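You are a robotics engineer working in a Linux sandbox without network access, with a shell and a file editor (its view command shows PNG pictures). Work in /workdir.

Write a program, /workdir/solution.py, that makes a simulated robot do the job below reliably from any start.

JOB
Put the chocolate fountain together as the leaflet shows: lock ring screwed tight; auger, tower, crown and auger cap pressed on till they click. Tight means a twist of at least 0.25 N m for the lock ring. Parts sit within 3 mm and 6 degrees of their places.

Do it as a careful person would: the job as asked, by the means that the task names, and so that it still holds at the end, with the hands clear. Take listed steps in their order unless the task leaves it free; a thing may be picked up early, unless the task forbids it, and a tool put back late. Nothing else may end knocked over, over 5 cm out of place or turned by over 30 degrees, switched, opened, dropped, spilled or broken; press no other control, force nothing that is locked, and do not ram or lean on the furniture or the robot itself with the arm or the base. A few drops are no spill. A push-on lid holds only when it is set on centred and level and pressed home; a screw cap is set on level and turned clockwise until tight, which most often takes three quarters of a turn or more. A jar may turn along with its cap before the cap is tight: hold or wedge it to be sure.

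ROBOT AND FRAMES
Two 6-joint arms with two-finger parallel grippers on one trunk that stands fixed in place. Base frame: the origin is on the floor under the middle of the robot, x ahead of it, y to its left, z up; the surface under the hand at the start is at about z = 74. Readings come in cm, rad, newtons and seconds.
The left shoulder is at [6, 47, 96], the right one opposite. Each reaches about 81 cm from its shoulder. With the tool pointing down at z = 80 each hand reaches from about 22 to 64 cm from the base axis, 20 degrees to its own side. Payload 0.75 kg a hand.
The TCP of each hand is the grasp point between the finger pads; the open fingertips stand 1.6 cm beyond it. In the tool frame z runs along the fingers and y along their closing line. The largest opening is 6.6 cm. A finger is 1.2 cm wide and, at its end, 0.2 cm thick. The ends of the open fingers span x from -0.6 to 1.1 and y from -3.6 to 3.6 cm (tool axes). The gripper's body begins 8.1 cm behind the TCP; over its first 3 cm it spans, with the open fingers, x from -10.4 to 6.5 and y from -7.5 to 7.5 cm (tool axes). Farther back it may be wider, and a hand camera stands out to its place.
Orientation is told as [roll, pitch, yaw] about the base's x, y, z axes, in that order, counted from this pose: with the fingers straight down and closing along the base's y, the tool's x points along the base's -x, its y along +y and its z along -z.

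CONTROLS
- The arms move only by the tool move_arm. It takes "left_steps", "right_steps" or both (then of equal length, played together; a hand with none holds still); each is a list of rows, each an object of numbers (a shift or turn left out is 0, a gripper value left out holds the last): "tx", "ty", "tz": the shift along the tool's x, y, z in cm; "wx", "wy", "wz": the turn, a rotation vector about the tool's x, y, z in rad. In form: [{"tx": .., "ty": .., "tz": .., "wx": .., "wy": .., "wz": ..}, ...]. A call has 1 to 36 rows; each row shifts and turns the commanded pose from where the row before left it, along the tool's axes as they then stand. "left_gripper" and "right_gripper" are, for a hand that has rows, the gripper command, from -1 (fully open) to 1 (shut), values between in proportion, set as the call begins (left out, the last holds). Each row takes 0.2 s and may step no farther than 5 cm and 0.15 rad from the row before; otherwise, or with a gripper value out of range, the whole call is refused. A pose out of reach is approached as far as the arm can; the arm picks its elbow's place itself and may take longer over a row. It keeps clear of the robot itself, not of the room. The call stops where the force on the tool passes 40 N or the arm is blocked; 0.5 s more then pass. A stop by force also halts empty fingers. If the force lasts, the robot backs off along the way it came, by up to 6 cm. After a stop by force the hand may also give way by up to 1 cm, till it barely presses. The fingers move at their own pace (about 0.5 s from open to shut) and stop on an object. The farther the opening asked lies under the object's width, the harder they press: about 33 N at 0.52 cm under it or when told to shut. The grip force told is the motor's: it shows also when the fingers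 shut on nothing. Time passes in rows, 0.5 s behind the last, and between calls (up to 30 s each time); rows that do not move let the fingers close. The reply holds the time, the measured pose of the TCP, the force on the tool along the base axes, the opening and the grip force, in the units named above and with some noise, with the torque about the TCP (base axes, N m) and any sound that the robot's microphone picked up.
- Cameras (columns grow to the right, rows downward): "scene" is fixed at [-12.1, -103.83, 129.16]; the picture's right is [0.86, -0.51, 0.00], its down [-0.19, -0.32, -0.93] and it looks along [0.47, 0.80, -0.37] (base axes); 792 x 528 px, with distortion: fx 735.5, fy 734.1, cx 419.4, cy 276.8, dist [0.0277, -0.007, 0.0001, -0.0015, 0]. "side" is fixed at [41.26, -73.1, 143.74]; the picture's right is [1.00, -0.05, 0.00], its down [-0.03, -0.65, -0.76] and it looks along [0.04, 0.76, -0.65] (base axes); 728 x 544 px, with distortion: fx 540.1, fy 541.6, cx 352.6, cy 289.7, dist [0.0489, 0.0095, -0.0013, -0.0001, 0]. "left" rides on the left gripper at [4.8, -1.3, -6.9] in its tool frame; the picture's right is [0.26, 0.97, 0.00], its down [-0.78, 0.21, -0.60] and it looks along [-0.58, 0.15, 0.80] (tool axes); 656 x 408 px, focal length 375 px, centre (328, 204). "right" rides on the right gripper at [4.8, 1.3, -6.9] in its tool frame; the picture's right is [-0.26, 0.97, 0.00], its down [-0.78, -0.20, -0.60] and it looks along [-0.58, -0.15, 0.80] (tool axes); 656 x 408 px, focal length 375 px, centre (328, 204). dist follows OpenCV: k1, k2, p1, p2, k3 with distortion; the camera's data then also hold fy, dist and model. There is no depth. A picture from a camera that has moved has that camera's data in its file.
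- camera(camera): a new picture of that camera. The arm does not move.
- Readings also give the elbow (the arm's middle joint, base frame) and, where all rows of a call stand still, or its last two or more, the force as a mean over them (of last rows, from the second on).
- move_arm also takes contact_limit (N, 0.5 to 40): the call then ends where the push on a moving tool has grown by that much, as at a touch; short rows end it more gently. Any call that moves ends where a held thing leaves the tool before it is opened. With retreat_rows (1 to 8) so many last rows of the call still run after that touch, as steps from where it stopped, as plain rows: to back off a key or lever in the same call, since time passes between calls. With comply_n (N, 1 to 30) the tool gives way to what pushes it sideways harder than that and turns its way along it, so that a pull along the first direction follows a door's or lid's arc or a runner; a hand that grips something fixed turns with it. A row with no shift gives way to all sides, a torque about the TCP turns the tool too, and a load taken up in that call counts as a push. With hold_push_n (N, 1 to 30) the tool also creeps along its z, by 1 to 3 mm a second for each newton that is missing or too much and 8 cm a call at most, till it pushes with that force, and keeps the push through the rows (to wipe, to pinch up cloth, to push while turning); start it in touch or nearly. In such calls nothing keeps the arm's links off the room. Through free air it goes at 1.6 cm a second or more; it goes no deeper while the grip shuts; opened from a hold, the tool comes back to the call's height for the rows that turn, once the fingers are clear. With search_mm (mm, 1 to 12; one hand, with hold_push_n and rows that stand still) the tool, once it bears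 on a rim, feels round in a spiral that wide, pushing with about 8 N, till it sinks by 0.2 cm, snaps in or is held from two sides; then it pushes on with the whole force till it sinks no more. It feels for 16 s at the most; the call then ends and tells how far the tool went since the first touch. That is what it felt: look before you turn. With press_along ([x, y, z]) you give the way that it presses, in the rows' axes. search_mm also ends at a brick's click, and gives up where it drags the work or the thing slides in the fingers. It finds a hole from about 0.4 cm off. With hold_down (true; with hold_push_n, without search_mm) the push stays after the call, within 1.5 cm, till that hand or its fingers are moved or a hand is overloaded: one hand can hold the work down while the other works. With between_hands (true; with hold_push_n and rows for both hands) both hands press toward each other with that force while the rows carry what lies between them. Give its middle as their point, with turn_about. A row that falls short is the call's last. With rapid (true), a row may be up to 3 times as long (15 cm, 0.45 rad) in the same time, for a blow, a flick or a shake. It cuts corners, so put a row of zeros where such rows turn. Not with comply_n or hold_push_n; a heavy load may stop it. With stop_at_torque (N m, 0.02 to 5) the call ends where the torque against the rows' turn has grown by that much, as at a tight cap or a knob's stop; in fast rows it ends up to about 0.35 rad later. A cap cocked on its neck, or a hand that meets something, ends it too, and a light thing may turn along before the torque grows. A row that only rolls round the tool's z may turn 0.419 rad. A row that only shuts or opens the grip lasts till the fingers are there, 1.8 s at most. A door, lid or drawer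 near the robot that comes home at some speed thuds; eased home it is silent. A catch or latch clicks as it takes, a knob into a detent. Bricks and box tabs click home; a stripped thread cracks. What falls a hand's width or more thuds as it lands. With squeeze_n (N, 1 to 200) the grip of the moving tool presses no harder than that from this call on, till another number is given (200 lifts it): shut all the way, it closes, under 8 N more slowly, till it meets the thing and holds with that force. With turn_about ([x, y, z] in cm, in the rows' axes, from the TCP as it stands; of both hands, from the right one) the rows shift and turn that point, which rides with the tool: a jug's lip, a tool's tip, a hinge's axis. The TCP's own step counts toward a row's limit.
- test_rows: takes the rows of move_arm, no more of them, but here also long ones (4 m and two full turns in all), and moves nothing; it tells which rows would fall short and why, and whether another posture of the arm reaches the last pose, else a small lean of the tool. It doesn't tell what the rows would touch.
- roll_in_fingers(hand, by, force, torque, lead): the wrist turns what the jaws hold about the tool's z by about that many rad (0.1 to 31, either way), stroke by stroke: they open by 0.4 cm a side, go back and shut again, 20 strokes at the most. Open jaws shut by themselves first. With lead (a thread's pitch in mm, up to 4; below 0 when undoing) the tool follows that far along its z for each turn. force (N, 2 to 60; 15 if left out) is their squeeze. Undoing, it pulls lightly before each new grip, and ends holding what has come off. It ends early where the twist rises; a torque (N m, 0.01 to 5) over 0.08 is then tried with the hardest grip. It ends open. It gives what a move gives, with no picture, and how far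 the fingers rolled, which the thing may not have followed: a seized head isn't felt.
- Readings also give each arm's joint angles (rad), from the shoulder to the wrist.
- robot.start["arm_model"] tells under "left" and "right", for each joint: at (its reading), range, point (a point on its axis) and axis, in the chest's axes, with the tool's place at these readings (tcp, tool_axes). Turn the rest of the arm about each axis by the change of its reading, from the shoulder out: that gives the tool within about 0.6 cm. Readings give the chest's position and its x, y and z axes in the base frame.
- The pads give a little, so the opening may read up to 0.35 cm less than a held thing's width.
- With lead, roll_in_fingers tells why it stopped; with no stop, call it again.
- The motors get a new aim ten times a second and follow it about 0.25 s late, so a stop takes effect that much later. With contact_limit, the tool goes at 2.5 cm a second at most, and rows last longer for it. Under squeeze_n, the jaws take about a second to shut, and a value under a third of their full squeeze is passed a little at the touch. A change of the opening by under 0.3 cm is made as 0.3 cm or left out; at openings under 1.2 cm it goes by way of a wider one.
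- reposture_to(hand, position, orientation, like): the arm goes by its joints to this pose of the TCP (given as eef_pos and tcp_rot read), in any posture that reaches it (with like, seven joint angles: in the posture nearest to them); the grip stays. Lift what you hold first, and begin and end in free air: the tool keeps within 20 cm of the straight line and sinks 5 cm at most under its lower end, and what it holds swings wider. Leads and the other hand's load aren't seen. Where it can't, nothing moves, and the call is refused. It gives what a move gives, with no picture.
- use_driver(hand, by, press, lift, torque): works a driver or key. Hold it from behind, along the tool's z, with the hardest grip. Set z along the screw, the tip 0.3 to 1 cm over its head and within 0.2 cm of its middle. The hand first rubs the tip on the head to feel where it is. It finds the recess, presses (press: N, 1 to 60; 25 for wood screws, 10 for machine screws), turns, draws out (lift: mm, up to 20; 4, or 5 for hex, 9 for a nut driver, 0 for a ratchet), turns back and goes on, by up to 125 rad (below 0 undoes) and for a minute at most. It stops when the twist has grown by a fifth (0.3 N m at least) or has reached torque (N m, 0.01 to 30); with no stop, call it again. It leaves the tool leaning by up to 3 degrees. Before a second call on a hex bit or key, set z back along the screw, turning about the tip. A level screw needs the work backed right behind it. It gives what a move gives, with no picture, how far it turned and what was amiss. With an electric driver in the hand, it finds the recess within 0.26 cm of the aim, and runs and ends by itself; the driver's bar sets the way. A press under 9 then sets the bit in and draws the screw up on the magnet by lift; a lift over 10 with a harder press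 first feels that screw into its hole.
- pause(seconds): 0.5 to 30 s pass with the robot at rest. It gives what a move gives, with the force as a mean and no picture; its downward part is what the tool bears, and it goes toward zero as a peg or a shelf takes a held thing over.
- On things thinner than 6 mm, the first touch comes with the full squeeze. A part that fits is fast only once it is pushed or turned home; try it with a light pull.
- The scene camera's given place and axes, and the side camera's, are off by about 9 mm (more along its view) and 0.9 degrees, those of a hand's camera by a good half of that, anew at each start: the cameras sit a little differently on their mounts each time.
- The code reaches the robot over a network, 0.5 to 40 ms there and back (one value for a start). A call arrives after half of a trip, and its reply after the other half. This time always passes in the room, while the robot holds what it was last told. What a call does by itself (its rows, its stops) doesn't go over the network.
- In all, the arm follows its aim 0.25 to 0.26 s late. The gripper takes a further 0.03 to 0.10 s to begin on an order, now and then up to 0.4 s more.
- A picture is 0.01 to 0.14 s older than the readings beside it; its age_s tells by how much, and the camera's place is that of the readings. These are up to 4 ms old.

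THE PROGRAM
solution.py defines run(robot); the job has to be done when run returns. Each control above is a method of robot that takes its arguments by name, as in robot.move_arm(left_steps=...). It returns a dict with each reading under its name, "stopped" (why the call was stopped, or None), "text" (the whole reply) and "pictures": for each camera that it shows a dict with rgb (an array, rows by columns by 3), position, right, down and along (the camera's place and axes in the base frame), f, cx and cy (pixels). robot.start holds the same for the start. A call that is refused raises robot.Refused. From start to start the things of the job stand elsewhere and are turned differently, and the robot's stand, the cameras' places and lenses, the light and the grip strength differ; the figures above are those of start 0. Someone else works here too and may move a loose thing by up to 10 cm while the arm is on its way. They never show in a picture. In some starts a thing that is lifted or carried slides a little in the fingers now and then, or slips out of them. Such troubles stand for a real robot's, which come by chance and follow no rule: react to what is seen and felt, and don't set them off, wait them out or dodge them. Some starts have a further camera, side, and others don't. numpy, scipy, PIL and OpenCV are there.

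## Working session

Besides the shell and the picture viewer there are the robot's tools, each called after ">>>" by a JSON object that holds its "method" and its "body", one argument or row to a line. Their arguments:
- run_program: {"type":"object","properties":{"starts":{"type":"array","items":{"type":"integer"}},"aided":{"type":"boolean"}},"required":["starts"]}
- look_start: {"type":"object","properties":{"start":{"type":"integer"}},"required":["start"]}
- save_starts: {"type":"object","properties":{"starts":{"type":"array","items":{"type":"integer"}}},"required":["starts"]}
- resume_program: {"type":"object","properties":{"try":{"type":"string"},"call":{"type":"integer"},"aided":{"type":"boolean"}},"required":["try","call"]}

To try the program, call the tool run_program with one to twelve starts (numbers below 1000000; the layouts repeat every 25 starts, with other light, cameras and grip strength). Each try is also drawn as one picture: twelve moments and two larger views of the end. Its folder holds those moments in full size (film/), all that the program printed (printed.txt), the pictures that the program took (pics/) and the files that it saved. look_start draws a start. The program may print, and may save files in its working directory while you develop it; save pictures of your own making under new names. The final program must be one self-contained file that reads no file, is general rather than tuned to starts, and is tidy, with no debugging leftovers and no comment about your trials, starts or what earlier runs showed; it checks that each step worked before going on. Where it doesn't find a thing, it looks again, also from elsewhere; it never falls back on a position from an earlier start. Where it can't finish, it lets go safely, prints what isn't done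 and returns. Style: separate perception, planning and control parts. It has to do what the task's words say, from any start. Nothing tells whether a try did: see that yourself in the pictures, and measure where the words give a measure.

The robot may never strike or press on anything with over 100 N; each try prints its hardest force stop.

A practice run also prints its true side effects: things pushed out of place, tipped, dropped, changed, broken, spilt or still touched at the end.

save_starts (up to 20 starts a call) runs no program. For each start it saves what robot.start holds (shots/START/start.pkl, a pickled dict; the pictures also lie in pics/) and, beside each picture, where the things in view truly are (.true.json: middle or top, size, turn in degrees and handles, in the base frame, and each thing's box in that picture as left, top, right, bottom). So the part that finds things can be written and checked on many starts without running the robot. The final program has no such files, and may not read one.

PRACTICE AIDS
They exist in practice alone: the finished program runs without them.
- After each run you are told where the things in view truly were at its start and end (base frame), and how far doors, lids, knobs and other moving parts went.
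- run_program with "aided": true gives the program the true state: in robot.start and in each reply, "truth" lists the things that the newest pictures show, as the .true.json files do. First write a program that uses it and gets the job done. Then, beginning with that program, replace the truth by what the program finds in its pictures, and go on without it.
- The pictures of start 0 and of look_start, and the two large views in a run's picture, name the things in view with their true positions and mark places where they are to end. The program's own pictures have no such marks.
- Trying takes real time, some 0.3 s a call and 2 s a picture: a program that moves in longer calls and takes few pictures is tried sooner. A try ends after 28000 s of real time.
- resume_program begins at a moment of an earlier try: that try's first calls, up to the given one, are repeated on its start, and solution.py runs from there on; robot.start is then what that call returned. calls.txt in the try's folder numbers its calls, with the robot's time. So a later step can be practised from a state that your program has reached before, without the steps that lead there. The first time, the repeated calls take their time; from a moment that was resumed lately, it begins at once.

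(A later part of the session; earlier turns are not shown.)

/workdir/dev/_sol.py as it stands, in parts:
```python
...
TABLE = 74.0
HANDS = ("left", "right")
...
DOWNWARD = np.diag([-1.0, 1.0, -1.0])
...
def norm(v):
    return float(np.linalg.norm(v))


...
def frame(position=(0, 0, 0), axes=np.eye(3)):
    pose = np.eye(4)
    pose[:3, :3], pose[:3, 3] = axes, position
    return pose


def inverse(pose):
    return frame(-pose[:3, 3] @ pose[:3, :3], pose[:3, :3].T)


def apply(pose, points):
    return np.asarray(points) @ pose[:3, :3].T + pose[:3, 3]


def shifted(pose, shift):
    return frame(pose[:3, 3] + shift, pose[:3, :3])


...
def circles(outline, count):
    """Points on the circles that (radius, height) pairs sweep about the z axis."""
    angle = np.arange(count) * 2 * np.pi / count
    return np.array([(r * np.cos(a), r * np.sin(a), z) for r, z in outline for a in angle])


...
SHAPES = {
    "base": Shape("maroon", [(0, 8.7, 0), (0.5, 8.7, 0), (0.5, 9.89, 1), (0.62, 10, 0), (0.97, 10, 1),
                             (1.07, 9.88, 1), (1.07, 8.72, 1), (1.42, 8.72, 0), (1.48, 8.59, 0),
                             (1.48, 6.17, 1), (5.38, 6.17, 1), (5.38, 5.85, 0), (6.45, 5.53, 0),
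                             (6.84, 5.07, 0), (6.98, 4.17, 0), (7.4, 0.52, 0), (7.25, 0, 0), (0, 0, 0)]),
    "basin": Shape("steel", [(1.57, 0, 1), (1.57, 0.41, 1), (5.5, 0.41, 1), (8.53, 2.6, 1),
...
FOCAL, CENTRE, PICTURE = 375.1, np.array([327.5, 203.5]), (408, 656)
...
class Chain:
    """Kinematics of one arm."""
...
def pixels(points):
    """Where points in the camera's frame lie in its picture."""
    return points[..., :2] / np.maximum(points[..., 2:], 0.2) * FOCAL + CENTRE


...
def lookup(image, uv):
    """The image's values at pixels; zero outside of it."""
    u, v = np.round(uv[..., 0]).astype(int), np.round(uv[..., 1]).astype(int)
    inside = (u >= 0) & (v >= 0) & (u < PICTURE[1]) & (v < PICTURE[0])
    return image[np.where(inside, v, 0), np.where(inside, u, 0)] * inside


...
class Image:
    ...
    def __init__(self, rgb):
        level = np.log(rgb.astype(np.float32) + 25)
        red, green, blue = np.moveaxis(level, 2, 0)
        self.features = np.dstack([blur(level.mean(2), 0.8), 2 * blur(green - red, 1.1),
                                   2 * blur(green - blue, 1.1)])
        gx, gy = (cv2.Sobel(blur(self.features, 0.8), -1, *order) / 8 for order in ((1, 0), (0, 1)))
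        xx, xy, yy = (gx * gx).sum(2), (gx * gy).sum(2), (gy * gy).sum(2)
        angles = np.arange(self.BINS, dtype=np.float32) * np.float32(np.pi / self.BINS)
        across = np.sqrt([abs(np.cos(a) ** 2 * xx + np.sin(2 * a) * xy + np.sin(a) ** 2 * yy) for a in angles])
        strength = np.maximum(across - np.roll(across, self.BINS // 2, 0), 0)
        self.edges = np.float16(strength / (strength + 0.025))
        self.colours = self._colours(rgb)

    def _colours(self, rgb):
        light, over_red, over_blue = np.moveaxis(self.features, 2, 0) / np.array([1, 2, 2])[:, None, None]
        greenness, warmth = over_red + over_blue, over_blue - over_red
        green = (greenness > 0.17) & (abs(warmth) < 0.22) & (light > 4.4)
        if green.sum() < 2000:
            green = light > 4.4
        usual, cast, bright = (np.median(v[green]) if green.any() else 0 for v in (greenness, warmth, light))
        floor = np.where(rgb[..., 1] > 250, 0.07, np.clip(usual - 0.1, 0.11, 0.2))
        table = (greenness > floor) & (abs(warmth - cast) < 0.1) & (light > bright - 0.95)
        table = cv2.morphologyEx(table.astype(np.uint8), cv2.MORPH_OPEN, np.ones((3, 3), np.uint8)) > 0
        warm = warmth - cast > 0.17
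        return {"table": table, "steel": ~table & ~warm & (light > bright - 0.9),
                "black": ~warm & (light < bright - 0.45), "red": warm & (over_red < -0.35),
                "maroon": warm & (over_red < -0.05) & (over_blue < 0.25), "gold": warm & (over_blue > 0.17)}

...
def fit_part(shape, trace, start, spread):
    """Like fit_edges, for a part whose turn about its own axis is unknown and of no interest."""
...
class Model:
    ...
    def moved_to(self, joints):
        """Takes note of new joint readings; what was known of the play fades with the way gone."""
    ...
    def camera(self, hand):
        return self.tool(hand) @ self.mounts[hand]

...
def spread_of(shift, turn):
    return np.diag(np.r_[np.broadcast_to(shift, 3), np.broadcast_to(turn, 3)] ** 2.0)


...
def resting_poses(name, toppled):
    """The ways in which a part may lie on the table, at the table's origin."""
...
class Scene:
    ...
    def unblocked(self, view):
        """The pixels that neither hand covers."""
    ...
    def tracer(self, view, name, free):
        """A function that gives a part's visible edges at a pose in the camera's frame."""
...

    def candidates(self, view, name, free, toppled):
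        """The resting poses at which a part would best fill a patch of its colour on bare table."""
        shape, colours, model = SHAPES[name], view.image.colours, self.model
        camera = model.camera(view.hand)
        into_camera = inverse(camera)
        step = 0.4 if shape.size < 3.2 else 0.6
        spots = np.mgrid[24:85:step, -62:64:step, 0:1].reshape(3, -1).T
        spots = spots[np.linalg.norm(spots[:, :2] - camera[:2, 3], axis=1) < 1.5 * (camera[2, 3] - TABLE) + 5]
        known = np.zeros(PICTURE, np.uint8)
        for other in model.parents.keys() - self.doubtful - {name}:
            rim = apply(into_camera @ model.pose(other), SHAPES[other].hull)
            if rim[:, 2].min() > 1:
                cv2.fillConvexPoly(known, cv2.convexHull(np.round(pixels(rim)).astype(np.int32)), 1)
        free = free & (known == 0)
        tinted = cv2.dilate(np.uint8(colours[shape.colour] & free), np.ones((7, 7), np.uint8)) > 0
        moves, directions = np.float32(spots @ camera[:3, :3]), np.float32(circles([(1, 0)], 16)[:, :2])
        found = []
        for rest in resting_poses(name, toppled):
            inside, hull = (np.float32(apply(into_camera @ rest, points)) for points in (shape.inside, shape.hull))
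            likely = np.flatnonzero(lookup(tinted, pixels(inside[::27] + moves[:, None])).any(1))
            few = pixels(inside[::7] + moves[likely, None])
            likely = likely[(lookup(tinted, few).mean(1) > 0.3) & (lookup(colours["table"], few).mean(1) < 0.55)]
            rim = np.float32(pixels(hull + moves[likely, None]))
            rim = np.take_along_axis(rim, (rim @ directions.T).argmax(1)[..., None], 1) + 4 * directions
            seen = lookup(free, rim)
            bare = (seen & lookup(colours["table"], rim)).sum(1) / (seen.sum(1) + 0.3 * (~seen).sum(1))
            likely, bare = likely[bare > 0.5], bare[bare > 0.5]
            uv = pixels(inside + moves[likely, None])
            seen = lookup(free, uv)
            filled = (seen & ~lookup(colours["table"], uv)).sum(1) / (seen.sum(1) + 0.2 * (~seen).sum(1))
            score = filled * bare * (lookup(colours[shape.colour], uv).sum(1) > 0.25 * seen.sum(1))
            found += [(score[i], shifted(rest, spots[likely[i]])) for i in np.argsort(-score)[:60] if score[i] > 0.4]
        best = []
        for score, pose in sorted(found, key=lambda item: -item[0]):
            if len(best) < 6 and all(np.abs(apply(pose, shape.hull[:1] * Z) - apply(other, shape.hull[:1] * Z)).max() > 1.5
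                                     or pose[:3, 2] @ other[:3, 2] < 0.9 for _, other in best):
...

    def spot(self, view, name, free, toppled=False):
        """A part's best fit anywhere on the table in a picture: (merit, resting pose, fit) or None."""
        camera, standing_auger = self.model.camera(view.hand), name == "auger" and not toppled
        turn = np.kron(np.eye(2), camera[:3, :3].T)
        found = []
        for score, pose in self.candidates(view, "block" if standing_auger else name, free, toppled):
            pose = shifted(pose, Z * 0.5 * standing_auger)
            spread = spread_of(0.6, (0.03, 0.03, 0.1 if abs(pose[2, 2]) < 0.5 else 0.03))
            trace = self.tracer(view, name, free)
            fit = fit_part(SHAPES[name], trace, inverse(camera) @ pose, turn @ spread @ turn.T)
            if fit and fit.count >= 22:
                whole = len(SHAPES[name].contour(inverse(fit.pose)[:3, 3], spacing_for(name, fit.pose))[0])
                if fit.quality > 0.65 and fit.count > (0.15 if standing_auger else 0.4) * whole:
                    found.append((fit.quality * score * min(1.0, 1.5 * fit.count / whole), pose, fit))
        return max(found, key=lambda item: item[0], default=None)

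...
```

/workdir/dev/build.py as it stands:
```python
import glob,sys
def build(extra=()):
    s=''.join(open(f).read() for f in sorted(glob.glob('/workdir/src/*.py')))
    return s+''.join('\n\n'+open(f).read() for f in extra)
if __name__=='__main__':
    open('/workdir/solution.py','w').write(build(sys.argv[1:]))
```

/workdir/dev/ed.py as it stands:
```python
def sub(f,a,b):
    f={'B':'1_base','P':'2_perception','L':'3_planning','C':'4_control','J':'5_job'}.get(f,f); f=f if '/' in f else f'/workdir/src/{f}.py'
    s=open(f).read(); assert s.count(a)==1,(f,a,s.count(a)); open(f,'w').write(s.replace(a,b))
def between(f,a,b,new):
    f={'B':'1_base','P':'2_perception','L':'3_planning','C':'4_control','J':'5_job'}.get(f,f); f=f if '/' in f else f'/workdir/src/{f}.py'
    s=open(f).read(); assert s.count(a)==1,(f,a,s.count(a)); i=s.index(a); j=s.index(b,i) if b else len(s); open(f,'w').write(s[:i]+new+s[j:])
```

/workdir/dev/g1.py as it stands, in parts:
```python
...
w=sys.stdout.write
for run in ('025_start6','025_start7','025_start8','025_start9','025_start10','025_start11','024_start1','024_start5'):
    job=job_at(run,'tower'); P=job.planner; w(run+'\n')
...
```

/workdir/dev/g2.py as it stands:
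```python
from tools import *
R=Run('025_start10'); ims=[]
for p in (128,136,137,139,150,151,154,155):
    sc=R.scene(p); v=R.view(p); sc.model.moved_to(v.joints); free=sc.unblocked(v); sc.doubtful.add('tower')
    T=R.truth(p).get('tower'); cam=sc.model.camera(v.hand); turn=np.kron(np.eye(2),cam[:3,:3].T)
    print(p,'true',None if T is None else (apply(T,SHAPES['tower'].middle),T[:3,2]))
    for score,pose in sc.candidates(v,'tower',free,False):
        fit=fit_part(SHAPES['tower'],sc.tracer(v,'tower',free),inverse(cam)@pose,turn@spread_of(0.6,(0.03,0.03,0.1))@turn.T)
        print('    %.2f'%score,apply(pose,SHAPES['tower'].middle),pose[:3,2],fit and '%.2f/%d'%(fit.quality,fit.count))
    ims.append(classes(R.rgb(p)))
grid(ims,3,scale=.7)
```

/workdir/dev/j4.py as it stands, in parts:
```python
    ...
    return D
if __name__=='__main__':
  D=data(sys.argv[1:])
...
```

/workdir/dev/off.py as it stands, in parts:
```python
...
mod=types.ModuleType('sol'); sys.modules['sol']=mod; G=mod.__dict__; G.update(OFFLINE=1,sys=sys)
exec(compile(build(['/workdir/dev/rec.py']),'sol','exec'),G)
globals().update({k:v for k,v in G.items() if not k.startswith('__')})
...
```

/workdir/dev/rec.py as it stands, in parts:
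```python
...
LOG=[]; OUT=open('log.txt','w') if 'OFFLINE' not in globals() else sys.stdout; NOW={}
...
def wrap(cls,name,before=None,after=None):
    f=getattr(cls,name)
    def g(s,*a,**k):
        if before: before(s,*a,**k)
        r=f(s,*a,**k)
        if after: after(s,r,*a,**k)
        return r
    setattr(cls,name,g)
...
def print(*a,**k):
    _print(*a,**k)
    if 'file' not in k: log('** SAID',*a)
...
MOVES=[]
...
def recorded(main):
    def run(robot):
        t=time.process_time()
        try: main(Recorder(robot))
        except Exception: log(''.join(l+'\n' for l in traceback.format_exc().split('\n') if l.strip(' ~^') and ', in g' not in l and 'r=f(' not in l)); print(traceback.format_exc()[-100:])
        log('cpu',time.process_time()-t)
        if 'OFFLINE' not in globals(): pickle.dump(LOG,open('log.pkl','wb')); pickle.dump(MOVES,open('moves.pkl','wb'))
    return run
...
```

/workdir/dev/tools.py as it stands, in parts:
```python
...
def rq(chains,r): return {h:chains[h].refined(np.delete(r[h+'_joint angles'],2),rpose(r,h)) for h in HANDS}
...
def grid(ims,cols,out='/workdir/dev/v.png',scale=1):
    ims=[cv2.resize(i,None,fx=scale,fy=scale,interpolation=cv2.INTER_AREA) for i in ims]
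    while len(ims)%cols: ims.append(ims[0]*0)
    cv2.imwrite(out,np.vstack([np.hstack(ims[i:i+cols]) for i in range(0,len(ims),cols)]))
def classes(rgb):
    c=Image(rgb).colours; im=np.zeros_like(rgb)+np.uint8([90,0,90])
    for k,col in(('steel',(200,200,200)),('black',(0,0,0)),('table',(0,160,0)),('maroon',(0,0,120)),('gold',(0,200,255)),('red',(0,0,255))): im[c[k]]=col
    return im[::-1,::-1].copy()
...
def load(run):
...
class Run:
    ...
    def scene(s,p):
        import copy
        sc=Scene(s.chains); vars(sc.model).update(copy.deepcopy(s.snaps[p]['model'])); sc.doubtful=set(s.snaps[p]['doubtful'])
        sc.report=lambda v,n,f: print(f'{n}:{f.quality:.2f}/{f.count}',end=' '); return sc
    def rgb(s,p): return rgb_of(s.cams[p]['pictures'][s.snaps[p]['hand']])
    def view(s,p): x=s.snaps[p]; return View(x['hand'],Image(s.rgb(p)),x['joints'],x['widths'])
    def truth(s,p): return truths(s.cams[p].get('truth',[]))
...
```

View /workdir/dev/v.png

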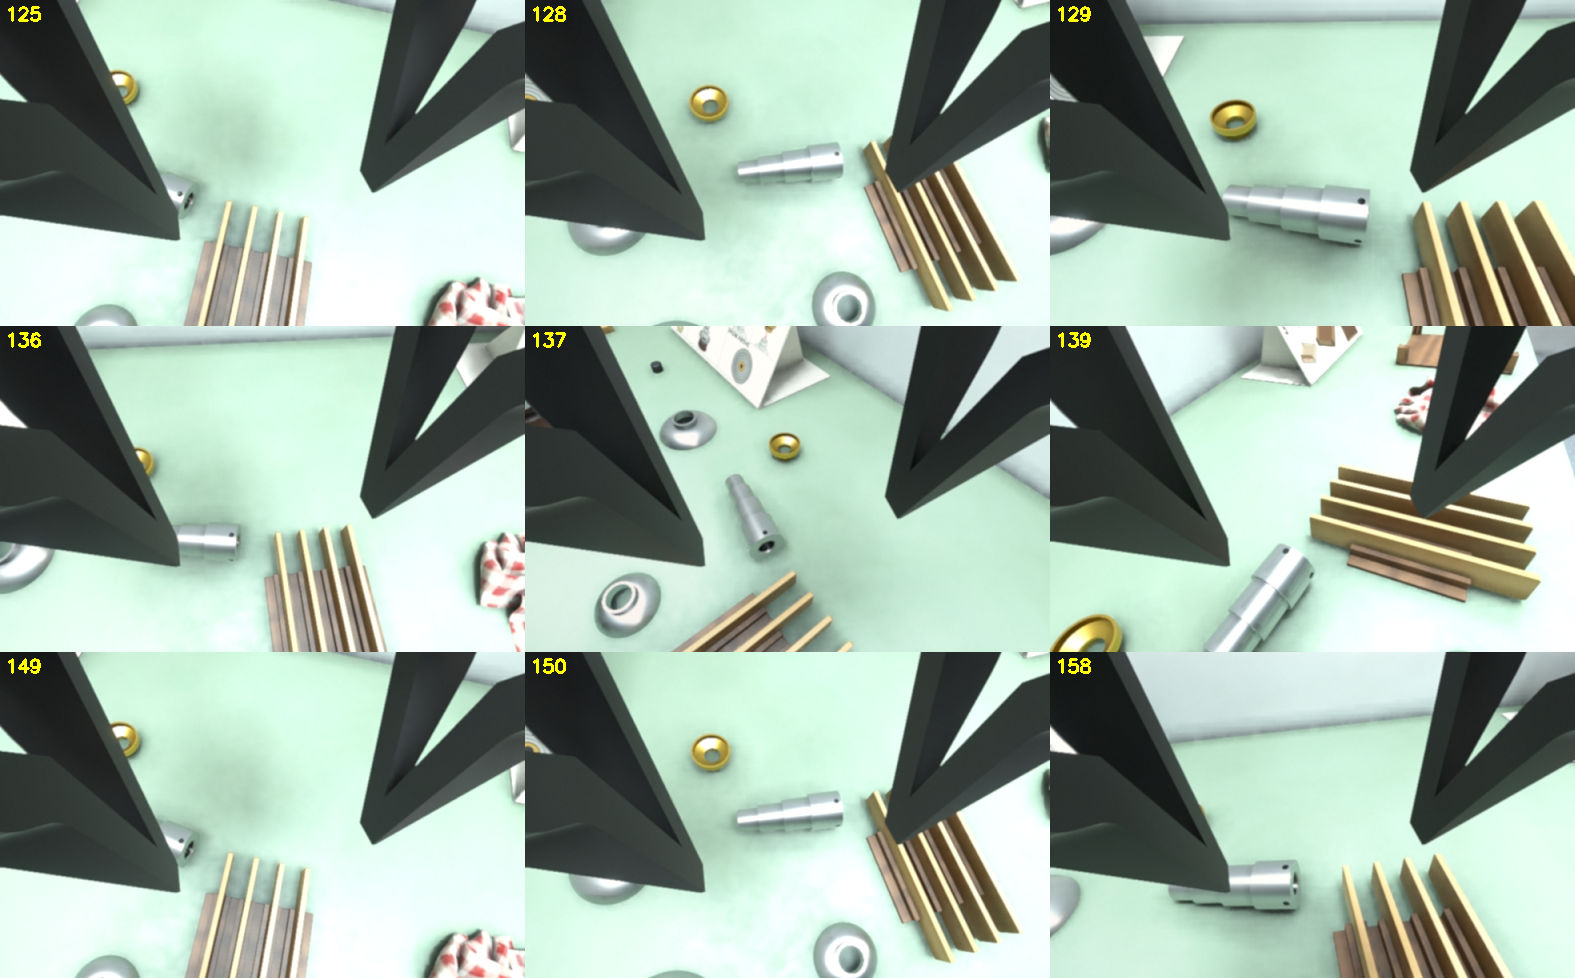

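```bash
cd /workdir/dev; cat >> rec.py <<'E'
SNAPS={}
def _snap(s,view,names=None):
    m=s.model; p=sum(n=='camera' for n,k,r in LOG)-1
    SNAPS.setdefault(p,dict(p=p,hand=view.hand,names=names,joints=view.joints,widths=view.widths,doubtful=set(s.doubtful),fixed=list(s.fixed),model=dict(mounts=dict(m.mounts),state=m.state.copy(),covariance=np.float32(m.covariance),parents=dict(m.parents),anchors=dict(m.anchors),joints=dict(m.joints))))
wrap(Scene,'study',before=_snap)
E
python - <<'E'
from ed import *
sub('/workdir/dev/rec.py',"pickle.dump(MOVES,open('moves.pkl','wb'))","pickle.dump(list(SNAPS.values()),open('models.pkl','wb'))")
sub('/workdir/dev/tools.py',"sc.doubtful=set(s.snaps[p]['doubtful'])","sc.doubtful=set(s.snaps[p]['doubtful']); sc.fixed=s.snaps[p].get('fixed',[]); sc.model.covariance=sc.model.covariance.astype(float)")
E
cat >> tools.py <<'E'
class StateRun(Run):
    """pictures of a run with the model as it was at the start of a step"""
    def __init__(s,run,step):
        s.L=load(run); s.chains={h:Chain(h,s.L[0][2]) for h in HANDS}; s.cams=[]; s.snaps={}; last=s.L[0][2]
        st=pickle.load(open(f'/workdir/runs/{run}/state_{step.replace(" ","_")}.pkl','rb'))
        for n,k,r in s.L:
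            if isinstance(r,str): continue
            if n=='camera':
                s.snaps[len(s.cams)]=dict(hand=k['camera'],joints=rq(s.chains,last),widths={h:last[h+'_width'] for h in HANDS},model=st['model'],doubtful=st['scene']['doubtful'],fixed=st['scene']['fixed']); s.cams.append(r)
            else: last=r
E
sed -i "s/R=Run('025_start10')/R=StateRun('025_start10','tower')/" g2.py; python g2.py
```

```text
128 true (array([ 55.1, -34.1,  76.2]), array([ 0.21,  0.97, -0.1 ]))
    0.64 [ 55.8 -34.4  76.2] [ 0.17  0.98 -0.1 ] 0.74/153
    0.64 [ 54.6 -36.2  76.2] [-0.   -0.99 -0.1 ] 0.27/153
    0.62 [ 55.2 -35.   76.2] [-0.17 -0.98 -0.1 ] 0.29/157
    0.62 [ 40.8 -60.2  76.2] [-0.86  0.5  -0.1 ] 0.16/161
    0.61 [ 45.6 -42.2  76.2] [ 0.5  -0.86 -0.1 ] 0.10/130
    0.61 [ 37.8 -59.   76.2] [-0.93  0.34 -0.1 ] 0.17/132
136 true (array([ 55.3, -33.9,  76.2]), array([ 0.81,  0.57, -0.1 ]))
    0.89 [ 45.6 -50.   76.2] [ 0.    0.99 -0.1 ] 0.38/163
    0.89 [ 46.8 -50.   76.2] [-0.17  0.98 -0.1 ] 0.31/175
    0.83 [ 43.2 -50.   76.2] [ 0.    0.99 -0.1 ] 0.34/165
    0.80 [ 45.6 -50.6  76.2] [-0.17 -0.98 -0.1 ] 0.30/148
    0.79 [ 44.4 -49.4  76.2] [ 0.5   0.86 -0.1 ] 0.31/155
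    0.77 [ 42.6 -50.6  76.2] [ 0.17 -0.98 -0.1 ] 0.25/118
137 true (array([ 55.3, -33.9,  76.2]), array([ 0.81,  0.57, -0.1 ]))
    0.71 [ 79.8 -13.4  76.2] [-0.99  0.   -0.1 ] 0.24/147
    0.70 [ 82.8 -12.2  76.2] [ 0.76  0.64 -0.1 ] 0.20/96
    0.69 [ 73.8 -10.4  76.2] [-0.86  0.5  -0.1 ] 0.16/98
    0.68 [ 78.  -13.4  76.2] [-0.99  0.   -0.1 ] 0.22/147
    0.67 [ 31.2 -28.4  76.2] [ 0.17  0.98 -0.1 ] 0.06/83
    0.67 [ 80.4 -13.4  76.2] [-0.93 -0.34 -0.1 ] 0.20/147
139 true (array([ 55.3, -33.9,  76.2]), array([ 0.81,  0.57, -0.1 ]))
    0.81 [ 52.2 -60.2  76.2] [ 0.86  0.5  -0.1 ] 0.15/177
    0.75 [ 52.2 -58.4  76.2] [ 0.86  0.5  -0.1 ] 0.17/174
    0.72 [ 42.  -37.4  76.2] [ 0.98  0.17 -0.1 ] 0.17/140
    0.68 [ 50.4 -59.6  76.2] [ 0.86  0.5  -0.1 ] 0.16/171
    0.65 [ 49.8 -59.   76.2] [ 0.98  0.17 -0.1 ] 0.15/137
    0.65 [ 51.  -60.8  76.2] [-0.64 -0.76 -0.1 ] 0.10/134
150 true (array([ 55.3, -33.9,  76.2]), array([ 0.81,  0.57, -0.1 ]))
    0.78 [ 41.4 -37.4  76.2] [-0.99  0.   -0.1 ] 0.11/162
    0.75 [ 44.4 -38.6  76.2] [-0.93 -0.34 -0.1 ] 0.11/158
    0.75 [ 45.  -35.   76.2] [ 0.34 -0.93 -0.1 ] 0.11/163
    0.74 [ 41.4 -37.4  76.2] [-0.93 -0.34 -0.1 ] 0.03/158
    0.74 [ 43.8 -38.   76.2] [-0.86 -0.5  -0.1 ] 0.10/158
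    0.74 [ 43.8 -36.8  76.2] [-0.76 -0.64 -0.1 ] 0.06/156
151 true (array([ 55.3, -33.9,  76.2]), array([ 0.81,  0.57, -0.1 ]))
    0.66 [73.8 -3.2 76.2] [-0.86  0.5  -0.1 ] 0.23/126
    0.66 [74.4 -6.8 76.2] [ 0.98  0.17 -0.1 ] 0.24/102
    0.64 [75.6 -3.2 76.2] [-0.99  0.   -0.1 ] 0.31/132
    0.61 [74.4 -4.4 76.2] [ 0.98  0.17 -0.1 ] 0.27/97
    0.61 [73.2 25.  76.2] [ 0.34  0.93 -0.1 ] 0.17/96
    0.60 [72.  24.4 76.2] [-0.5  -0.86 -0.1 ] 0.20/147
154 true (array([ 55.3, -33.9,  76.2]), array([ 0.81,  0.57, -0.1 ]))
    0.59 [ 56.4 -34.4  76.2] [ 0.17  0.98 -0.1 ] 0.76/134
    0.57 [ 56.4 -35.   76.2] [-0.17 -0.98 -0.1 ] 0.35/133
    0.57 [ 54.6 -34.4  76.2] [ 0.17 -0.98 -0.1 ] 0.32/130
    0.54 [ 24.6 -33.2  76.2] [ 0.34 -0.93 -0.1 ] 0.27/100
    0.54 [ 24.6 -27.2  76.2] [ 0.34 -0.93 -0.1 ] 0.15/121
    0.54 [ 54.6 -33.8  76.2] [ 0.17  0.98 -0.1 ] 0.76/136
155 true (array([ 55.3, -33.9,  76.2]), array([ 0.81,  0.57, -0.1 ]))
    0.74 [ 25.2 -45.2  76.2] [-0.64 -0.76 -0.1 ] 0.07/124
    0.71 [ 25.2 -43.4  76.2] [-0.5  -0.86 -0.1 ] 0.04/136
    0.70 [ 25.8 -44.6  76.2] [ 0.64  0.76 -0.1 ] 0.05/113
    0.70 [ 24.  -44.   76.2] [-0.98 -0.17 -0.1 ] 0.12/90
    0.69 [ 24.6 -43.4  76.2] [ 0.99  0.   -0.1 ] 0.17/77
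    0.69 [ 24.6 -47.   76.2] [-0.93  0.34 -0.1 ] 0.10/112
```

View /workdir/dev/v.png

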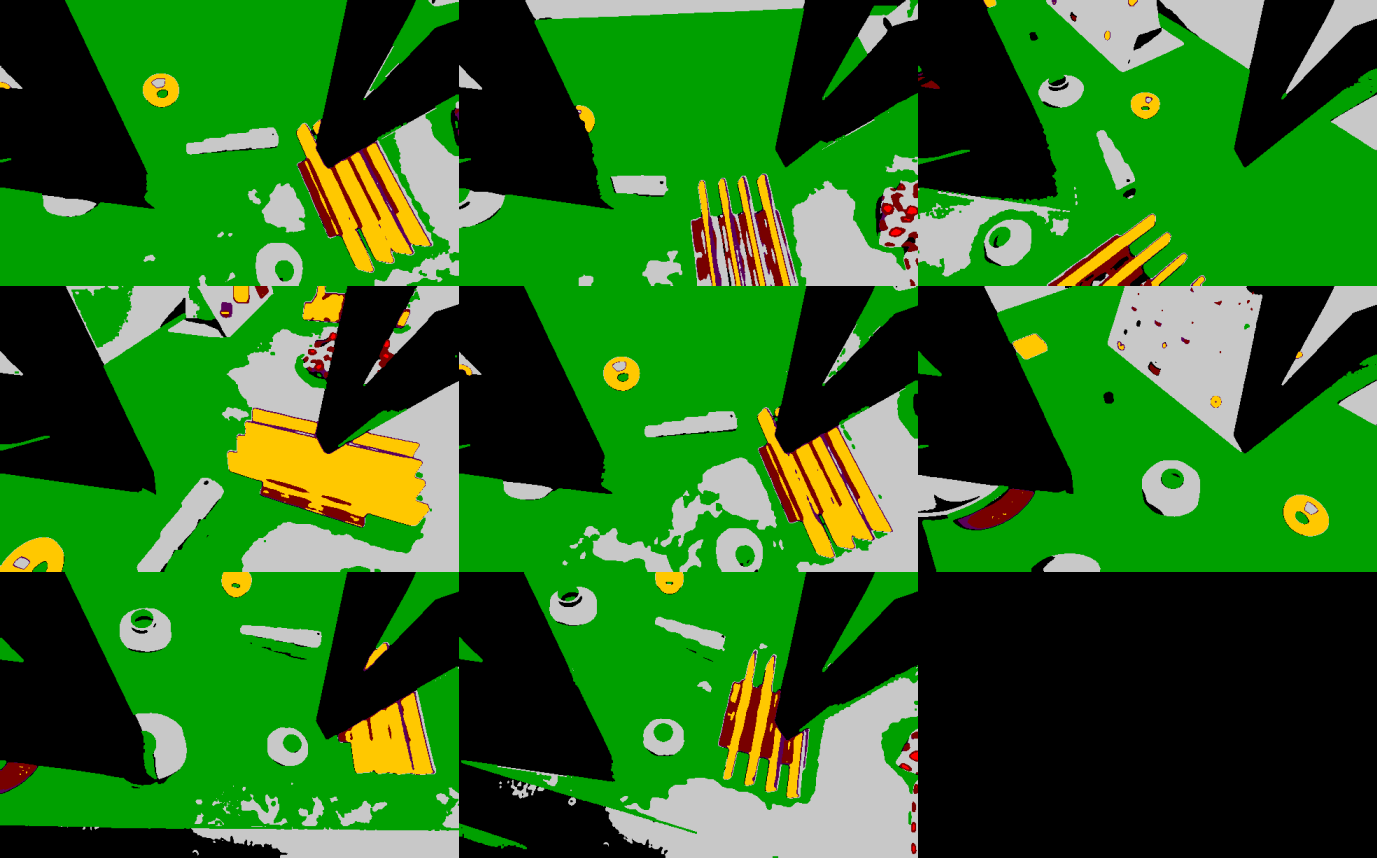

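```bash
cd /workdir/dev; cat > bench.py <<'E'
"""bench.py TAG: per-view spotting over the surveys of runs"""
import os; os.environ['OMP_NUM_THREADS']=os.environ['OPENBLAS_NUM_THREADS']='1'
from tools import *
from multiprocessing import Pool
cv2.setNumThreads(1)
RUNS=['023_start1','023_start2','023_start3','023_start4','024_start5','025_start6','025_start7','025_start8','025_start9','025_start10','025_start11']+os.environ.get('MORE','').split()
NAMES=sys.argv[2:] or [n for n in SHAPES if n!='block']
def one(run):
    R=StateRun(run,'basin'); out=[]
    for p in range(16):
        v=R.view(p); T=R.truth(p)
        for n in NAMES:
            sc=R.scene(p); sc.model.moved_to(v.joints); free=sc.unblocked(v); m=sc.model
            true=apply(T[n],SHAPES[n].middle) if n in T else None
            for o in list(SHAPES)[list(SHAPES).index(n):]:
                if o!='block' or n=='auger': m.parents.pop(o,None)
            t=time.process_time(); f=sc.spot(v,n,free); t=time.process_time()-t
            cam=m.camera(v.hand)
            vis=0 if true is None else lookup(free,pixels(apply(inverse(cam)@(T[n] if n!='tower' else frame(true-SHAPES[n].middle*[1,1,1]*0,np.eye(3)*0.3)),SHAPES[n].inside))).mean()
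            got=None if f is None else apply(cam@f[2].pose,SHAPES[n].middle)
            out.append((run,p,n,vis,None if f is None else f[0],None if got is None else 99 if true is None else norm((got-true)[:2]),t))
    return out
if __name__=='__main__':
    res=sum(Pool(2).map(one,RUNS,1),[]); pickle.dump(res,open(f'bench_{sys.argv[1]}.pkl','wb'))
    for n in NAMES:
        r=[x for x in res if x[2]==n]; vis=[x for x in r if x[3]>.8]; ok=lambda x:x[5] is not None and x[5]<2.5
        print(f'{n:13s} visible {len(vis)} found {sum(map(ok,vis))} all found {sum(map(ok,r))} false {[(x[0][9:],x[1],round(float(x[4]),2)) for x in r if x[5] is not None and not ok(x)]} t {np.mean([x[6] for x in r]):.2f} per run',[sum(ok(x) for x in r if x[0]==k) for k in RUNS])
E
time python bench.py old
```

```text
base          visible 37 found 37 all found 44 false [] t 0.03 per run [3, 5, 4, 3, 4, 5, 4, 5, 3, 2, 6]
basin         visible 37 found 37 all found 60 false [] t 0.04 per run [6, 5, 6, 6, 5, 6, 6, 4, 6, 6, 4]
large tier    visible 36 found 34 all found 43 false [] t 0.04 per run [4, 4, 4, 4, 4, 3, 5, 4, 4, 4, 3]
medium tier   visible 51 found 51 all found 57 false [] t 0.03 per run [5, 4, 6, 5, 4, 4, 6, 4, 7, 5, 7]
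small tier    visible 46 found 44 all found 48 false [] t 0.03 per run [6, 4, 4, 4, 4, 5, 3, 4, 5, 3, 6]
tower         visible 49 found 30 all found 31 false [('1', 10, 0.36)] t 0.36 per run [2, 4, 3, 3, 4, 4, 4, 2, 3, 0, 2]
crown         visible 43 found 42 all found 50 false [] t 0.02 per run [5, 5, 2, 5, 4, 5, 6, 5, 5, 2, 6]
lock ring     visible 63 found 62 all found 67 false [] t 0.01 per run [4, 7, 10, 6, 3, 9, 4, 5, 4, 6, 9]
sealing ring  visible 54 found 52 all found 63 false [] t 0.01 per run [6, 9, 6, 4, 3, 3, 6, 5, 9, 9, 3]
auger cap     visible 73 found 62 all found 62 false [] t 0.01 per run [6, 8, 5, 6, 5, 5, 5, 8, 5, 5, 4]
auger         visible 47 found 43 all found 67 false [('1', 9, 0.19), ('2', 9, 0.16), ('5', 15, 0.08), ('6', 9, 0.15), ('8', 9, 0.15), ('9', 11, 0.3), ('11', 9, 0.17)] t 0.24 per run [7, 6, 5, 5, 7, 4, 6, 6, 6, 7, 8]
real	1m29.352s
user	2m42.949s
sys	0m0.688s
```

```bash
cd /workdir/dev; python - <<'E'
from ed import *
sub('P','''        self.colours = self._colours(rgb)
''','''        self.busy = cv2.dilate(strength.max(0), np.ones((9, 9), np.uint8)) > 0.02
        self.colours = self._colours(rgb)
''')
sub('P','''            bare = (seen & lookup(colours["table"], rim)).sum(1) / (seen.sum(1) + 0.3 * (~seen).sum(1))
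            likely, bare = likely[bare > 0.5], bare[bare > 0.5]
''','''            bare = (seen & lookup(ground, rim)).sum(1) / (seen.sum(1) + 0.3 * (~seen).sum(1))
            bare *= (seen & lookup(view.image.busy, rim - 4 * directions)).sum(1) / (seen.sum(1) + 0.1)
            likely, bare = likely[bare > 0.45], bare[bare > 0.45]
''')
sub('P','''        tinted = cv2.dilate(np.uint8(colours[shape.colour] & free), np.ones((7, 7), np.uint8)) > 0
''','''        tinted = cv2.dilate(np.uint8(colours[shape.colour] & free), np.ones((7, 7), np.uint8)) > 0
        ground = colours["table"] | colours["glare"]
''')
sub('P','''        return {"table": table, "steel": ~table & ~warm & (light > bright - 0.9),
''','''        glare = cv2.morphologyEx(np.uint8(rgb[..., 1] > 250), cv2.MORPH_OPEN, np.ones((11, 11), np.uint8)) > 0
        return {"table": table, "glare": glare, "steel": ~table & ~glare & ~warm & (light > bright - 0.9),
''')
E
time python bench.py new
cat > g3.py <<'E'
from tools import *
res=pickle.load(open('bench_new.pkl','rb')); n=sys.argv[1]; ims=[]
for run,p,name,vis,merit,err,t in res:
    if name==n and vis>.8 and (err is None or err>2.5):
        R=StateRun(run,'basin'); sc=R.scene(p); v=R.view(p); sc.model.moved_to(v.joints); free=sc.unblocked(v); m=sc.model; P=m.pose(n) if n in m.parents else None
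        true=apply(R.truth(p)[n],SHAPES[n].middle); m.parents.pop(n,None); cam=m.camera(v.hand); turn=np.kron(np.eye(2),cam[:3,:3].T)
        s=''
        for score,pose in sc.candidates(v,n,free,False):
            fit=fit_part(SHAPES[n],sc.tracer(v,n,free),inverse(cam)@pose,turn@spread_of(0.6,(0.03,0.03,0.1))@turn.T)
            s+=' | %.2f d%.1f a%.0f %s'%(score,norm((apply(pose,SHAPES[n].middle)-true)[:2]),np.degrees(np.arccos(min(1,pose[:3,2]@P[:3,2]))) if P is not None else -1,fit and '%.2f'%fit.quality)
        print(run,p,s)
        u,w=pixels(apply(inverse(cam),true)).astype(int); u,w=655-u,407-w
        f=lambda a: np.pad(a,((80,80),(100,100),(0,0)))[w:w+160,u:u+200]
        ims+=[f(R.rgb(p)[::-1,::-1,::-1]),f(classes(R.rgb(p)))]
grid(ims[:40],8)
E
python g3.py tower
```

```text
base          visible 37 found 37 all found 44 false [] t 0.02 per run [3, 5, 4, 3, 4, 5, 4, 5, 3, 2, 6]
basin         visible 37 found 37 all found 59 false [] t 0.02 per run [6, 5, 6, 6, 5, 6, 6, 4, 5, 6, 4]
large tier    visible 36 found 33 all found 43 false [] t 0.02 per run [4, 4, 4, 4, 5, 2, 5, 4, 4, 4, 3]
medium tier   visible 51 found 51 all found 57 false [] t 0.02 per run [5, 4, 6, 5, 4, 4, 6, 4, 7, 5, 7]
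small tier    visible 46 found 43 all found 47 false [] t 0.02 per run [6, 4, 3, 4, 4, 5, 3, 4, 5, 3, 6]
tower         visible 49 found 33 all found 34 false [('1', 10, 0.36), ('3', 6, 0.19)] t 0.30 per run [2, 4, 3, 3, 4, 5, 4, 2, 3, 2, 2]
crown         visible 43 found 40 all found 48 false [] t 0.02 per run [5, 5, 2, 5, 4, 5, 6, 5, 4, 2, 5]
lock ring     visible 63 found 62 all found 67 false [] t 0.01 per run [4, 7, 10, 6, 3, 9, 4, 5, 4, 6, 9]
sealing ring  visible 54 found 52 all found 63 false [] t 0.01 per run [6, 9, 6, 4, 3, 3, 6, 5, 9, 9, 3]
auger cap     visible 73 found 62 all found 62 false [] t 0.01 per run [6, 8, 5, 6, 5, 5, 5, 8, 5, 5, 4]
auger         visible 47 found 43 all found 66 false [('1', 9, 0.15), ('2', 12, 0.12), ('5', 12, 0.24), ('6', 9, 0.12)] t 0.14 per run [7, 6, 5, 5, 7, 4, 5, 7, 6, 6, 8]
023_start1 13  | 0.76 d43.4 a12 0.32 | 0.75 d48.1 a47 0.30 | 0.71 d46.9 a141 0.25 | 0.69 d45.2 a57 0.43 | 0.69 d47.0 a121 0.35 | 0.68 d45.4 a141 0.22
023_start2 9  | 0.93 d21.0 a54 0.38 | 0.88 d22.5 a54 0.30 | 0.86 d21.3 a115 0.43 | 0.86 d21.8 a144 0.27 | 0.78 d22.3 a153 0.33 | 0.73 d19.8 a115 0.41
023_start4 8  | 0.43 d0.6 a16 0.58 | 0.42 d1.0 a26 0.33 | 0.42 d1.9 a14 0.95 | 0.41 d1.4 a4 0.95
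023_start4 9  | 0.85 d24.8 a26 0.36 | 0.82 d24.8 a132 0.32 | 0.80 d24.8 a167 0.31 | 0.80 d26.0 a16 0.33 | 0.79 d25.6 a160 0.24 | 0.73 d27.4 a160 0.29
023_start4 11  | 0.74 d43.1 a105 0.28 | 0.68 d49.7 a43 0.27 | 0.67 d39.5 a105 0.34 | 0.66 d58.5 a154 0.33 | 0.66 d39.8 a86 0.36 | 0.65 d54.1 a14 0.36
025_start7 9  | 0.87 d13.6 a96 0.42 | 0.85 d13.1 a83 0.29 | 0.85 d13.6 a83 0.29 | 0.85 d14.4 a83 0.40 | 0.82 d13.1 a54 0.30 | 0.81 d12.9 a96 0.38
025_start7 12  | 0.76 d42.6 a14 0.23 | 0.74 d40.3 a96 0.40 | 0.74 d40.6 a6 0.26 | 0.70 d40.3 a93 0.32 | 0.69 d41.3 a167 0.17 | 0.69 d41.8 a144 0.25
025_start8 9  | 0.91 d25.7 a135 0.32 | 0.89 d26.1 a116 0.30 | 0.85 d27.4 a23 0.28 | 0.82 d25.7 a43 0.32 | 0.74 d29.2 a135 0.21 | 0.72 d28.8 a168 0.40
025_start8 10  | 0.69 d23.8 a3 0.24 | 0.68 d24.4 a154 0.21 | 0.68 d25.7 a33 0.38 | 0.67 d25.4 a126 0.23 | 0.66 d24.2 a126 0.23 | 0.66 d24.6 a33 0.46
025_start8 11  | 0.65 d26.8 a132 0.33 | 0.61 d26.3 a57 0.30 | 0.61 d30.3 a132 0.29 | 0.60 d20.1 a33 0.46 | 0.58 d28.0 a57 0.30 | 0.58 d27.6 a122 0.38
025_start9 9  | 0.89 d20.1 a84 0.28 | 0.87 d19.2 a55 0.34 | 0.87 d18.9 a104 0.36 | 0.85 d19.2 a75 0.38 | 0.77 d19.2 a123 0.31 | 0.75 d19.2 a45 0.31
025_start9 10  | 0.73 d29.8 a123 0.23 | 0.73 d24.6 a124 0.13 | 0.71 d28.4 a75 0.27 | 0.71 d28.4 a123 0.34 | 0.70 d28.8 a94 0.43 | 0.70 d27.1 a123 0.34
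025_start10 8  | 0.70 d30.8 a-1 0.22 | 0.68 d31.3 a-1 0.10 | 0.62 d31.1 a-1 0.17 | 0.61 d30.6 a-1 0.13 | 0.61 d30.1 a-1 0.13 | 0.61 d31.9 a-1 0.19
025_start10 15  | 0.70 d32.1 a-1 0.21 | 0.70 d32.5 a-1 0.03 | 0.66 d31.7 a-1 0.20 | 0.62 d32.0 a-1 0.10 | 0.60 d32.6 a-1 0.26 | 0.59 d32.6 a-1 0.11
025_start11 13  | 0.76 d32.8 a140 0.23 | 0.70 d32.9 a59 0.21 | 0.67 d52.1 a130 0.31 | 0.67 d32.5 a59 0.11 | 0.66 d31.9 a78 0.17 | 0.65 d31.4 a39 0.16
025_start11 14  | 0.76 d29.4 a31 0.40 | 0.68 d0.7 a2 0.55 | 0.62 d30.5 a166 0.34 | 0.62 d30.7 a9 0.36 | 0.61 d32.1 a140 0.33 | 0.59 d31.6 a29 0.22
real	1m5.722s
user	2m0.070s
sys	0m0.512s
```

View /workdir/dev/v.png

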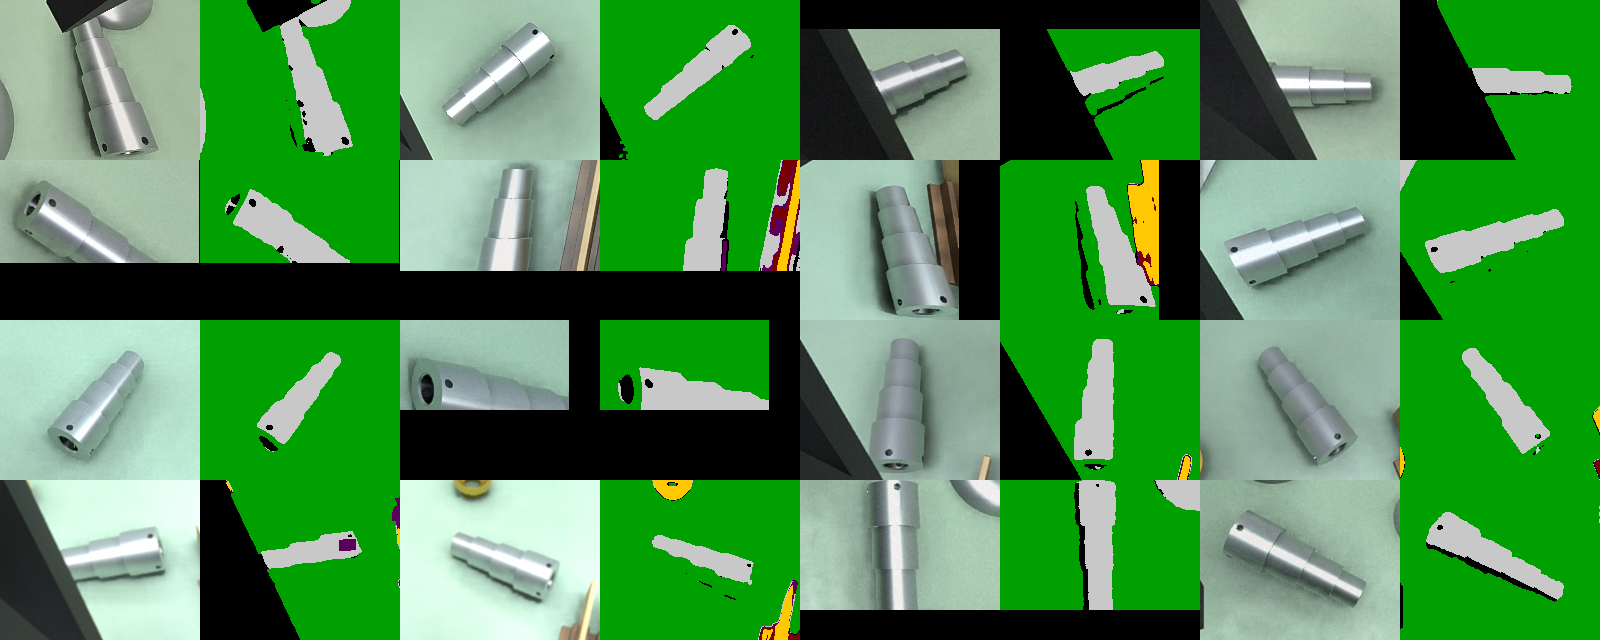

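```bash
cd /workdir/dev; python - <<'E'
from ed import *
between('P','''    def candidates(self''','''    def spot(self''','''    def uncovered(self, view, name, free):
        """Those of some pixels that no other known part covers."""
        into_camera, known = inverse(self.model.camera(view.hand)), np.zeros(PICTURE, np.uint8)
        for other in self.model.parents.keys() - self.doubtful - {name}:
            rim = apply(into_camera @ self.model.pose(other), SHAPES[other].hull)
            if rim[:, 2].min() > 1:
                cv2.fillConvexPoly(known, cv2.convexHull(np.round(pixels(rim)).astype(np.int32)), 1)
        return free & (known == 0)

    def patches(self, view, name, free, toppled):
        """The resting poses at which a part would fill a patch of its colour on bare table, as (score, pose)."""
        shape, colours, camera = SHAPES[name], view.image.colours, self.model.camera(view.hand)
        step = 0.4 if shape.size < 3.2 else 0.6
        spots = np.mgrid[24:85:step, -62:64:step, 0:1].reshape(3, -1).T
        spots = spots[np.linalg.norm(spots[:, :2] - camera[:2, 3], axis=1) < 1.5 * (camera[2, 3] - TABLE) + 5]
        free = self.uncovered(view, name, free)
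        tinted = cv2.dilate(np.uint8(colours[shape.colour] & free), np.ones((7, 7), np.uint8)) > 0
        ground = colours["table"] | colours["glare"]
        moves, directions = np.float32(spots @ camera[:3, :3]), np.float32(circles([(1, 0)], 16)[:, :2])
        for rest in resting_poses(name, toppled):
            inside, hull = (np.float32(apply(inverse(camera) @ rest, points)) for points in (shape.inside, shape.hull))
            likely = np.flatnonzero(lookup(tinted, pixels(inside[::27] + moves[:, None])).any(1))
            few = pixels(inside[::7] + moves[likely, None])
            likely = likely[(lookup(tinted, few).mean(1) > 0.3) & (lookup(colours["table"], few).mean(1) < 0.6)]
            rim = np.float32(pixels(hull + moves[likely, None]))
            rim = np.take_along_axis(rim, (rim @ directions.T).argmax(1)[..., None], 1)
            seen = lookup(free, rim + 4 * directions)
            bare = (seen & lookup(ground, rim + 4 * directions)).sum(1) / (seen.sum(1) + 0.3 * (~seen).sum(1))
            sharp = (seen & lookup(view.image.busy, rim)).sum(1) / (seen.sum(1) + 0.1)
            likely, outlined = likely[bare > 0.5], (bare * (0.3 + 0.7 * sharp))[bare > 0.5]
            uv = pixels(inside + moves[likely, None])
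            seen = lookup(free, uv)
            filled = (seen & ~lookup(colours["table"], uv)).sum(1) / (seen.sum(1) + 0.2 * (~seen).sum(1))
            score = filled * outlined * (lookup(colours[shape.colour], uv).sum(1) > 0.25 * seen.sum(1))
            yield from ((score[i], shifted(rest, spots[likely[i]])) for i in np.flatnonzero(score > 0.35))

    def candidates(self, view, name, free, toppled):
        """The best of those poses, a few at each of several places."""
        shape, best = SHAPES[name], []
        for score, pose in sorted(self.patches(view, name, free, toppled), key=lambda item: -item[0]):
            rivals = [other for _, other in best if norm(apply(pose - other, shape.middle)) < 2 * shape.size]
            if len(rivals) < 4 and all(norm(apply(pose - other, shape.middle)) > 1.2 or pose[:3, 2] @ other[:3, 2] < 0.9
                                       for other in rivals):
                best.append((score, pose))
            if len(best) == 16:
                break
        end_for_end = frame(Z * shape.height, DOWNWARD)
        return best + [(score, pose @ end_for_end) for score, pose in best if name == "auger"]

''')
E
time python bench.py new; python g3.py tower
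```

```text
base          visible 37 found 37 all found 44 false [] t 0.02 per run [3, 5, 4, 3, 4, 5, 4, 5, 3, 2, 6]
basin         visible 37 found 37 all found 60 false [] t 0.03 per run [6, 5, 6, 6, 5, 6, 6, 4, 6, 6, 4]
large tier    visible 36 found 35 all found 45 false [] t 0.03 per run [4, 5, 4, 4, 5, 3, 5, 4, 4, 4, 3]
medium tier   visible 51 found 51 all found 57 false [] t 0.03 per run [5, 4, 6, 5, 4, 4, 6, 4, 7, 5, 7]
small tier    visible 46 found 44 all found 48 false [] t 0.04 per run [6, 4, 4, 4, 4, 5, 3, 4, 5, 3, 6]
tower         visible 49 found 44 all found 48 false [('1', 10, 0.36), ('3', 6, 0.19), ('5', 3, 0.24)] t 0.41 per run [3, 5, 3, 5, 4, 6, 4, 6, 5, 4, 3]
crown         visible 43 found 42 all found 50 false [] t 0.03 per run [5, 5, 2, 5, 4, 5, 6, 5, 5, 2, 6]
lock ring     visible 63 found 62 all found 68 false [] t 0.02 per run [4, 7, 10, 6, 3, 10, 4, 5, 4, 6, 9]
sealing ring  visible 54 found 52 all found 63 false [] t 0.01 per run [6, 9, 6, 4, 3, 3, 6, 5, 9, 9, 3]
auger cap     visible 73 found 62 all found 62 false [] t 0.02 per run [6, 8, 5, 6, 5, 5, 5, 8, 5, 5, 4]
auger         visible 47 found 43 all found 67 false [('1', 9, 0.16), ('2', 9, 0.12), ('5', 12, 0.24), ('5', 15, 0.07), ('6', 9, 0.13), ('8', 9, 0.13), ('9', 11, 0.22), ('11', 9, 0.15)] t 0.27 per run [7, 6, 5, 5, 7, 4, 6, 6, 6, 7, 8]
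023_start4 8  | 0.43 d0.6 a16 0.58 | 0.42 d1.9 a14 0.95 | 0.39 d2.1 a160 0.27 | 0.39 d3.3 a167 0.51
025_start7 9  | 0.87 d13.2 a96 0.34 | 0.87 d13.6 a96 0.42 | 0.87 d14.1 a96 0.38 | 0.85 d13.1 a83 0.29 | 0.53 d3.3 a6 0.48 | 0.48 d2.0 a6 0.47 | 0.45 d3.2 a160 0.19 | 0.37 d1.4 a151 0.20
025_start7 12  | 0.76 d42.6 a14 0.23 | 0.74 d40.3 a96 0.40 | 0.74 d42.8 a34 0.29 | 0.74 d40.6 a6 0.26 | 0.67 d2.4 a168 0.25 | 0.67 d3.6 a151 0.39 | 0.65 d3.6 a24 0.48 | 0.64 d3.6 a162 0.27 | 0.55 d49.5 a162 0.18 | 0.55 d50.5 a83 0.57 | 0.54 d53.1 a83 0.54 | 0.53 d52.1 a83 0.48 | 0.45 d61.7 a96 0.62 | 0.40 d62.2 a83 0.47
025_start11 13  | 0.77 d32.8 a140 0.23 | 0.70 d32.9 a59 0.21 | 0.70 d32.1 a59 0.19 | 0.69 d32.0 a49 0.16 | 0.67 d52.1 a130 0.31 | 0.65 d51.4 a29 0.33 | 0.65 d53.0 a49 0.34 | 0.64 d53.0 a130 0.30 | 0.57 d0.9 a166 0.29 | 0.56 d0.3 a2 0.50 | 0.49 d1.2 a9 0.65 | 0.47 d1.2 a164 0.19
025_start11 14  | 0.77 d29.4 a31 0.40 | 0.68 d0.7 a2 0.55 | 0.67 d28.3 a21 0.45 | 0.67 d30.7 a41 0.29 | 0.65 d30.4 a41 0.24 | 0.60 d1.1 a166 0.33 | 0.51 d1.2 a9 0.46 | 0.47 d0.9 a2 0.58 | 0.38 d34.3 a21 0.32 | 0.38 d33.5 a147 0.44 | 0.37 d32.7 a147 0.40 | 0.36 d35.3 a164 0.41
real	1m39.431s
user	3m0.647s
sys	0m0.486s
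```

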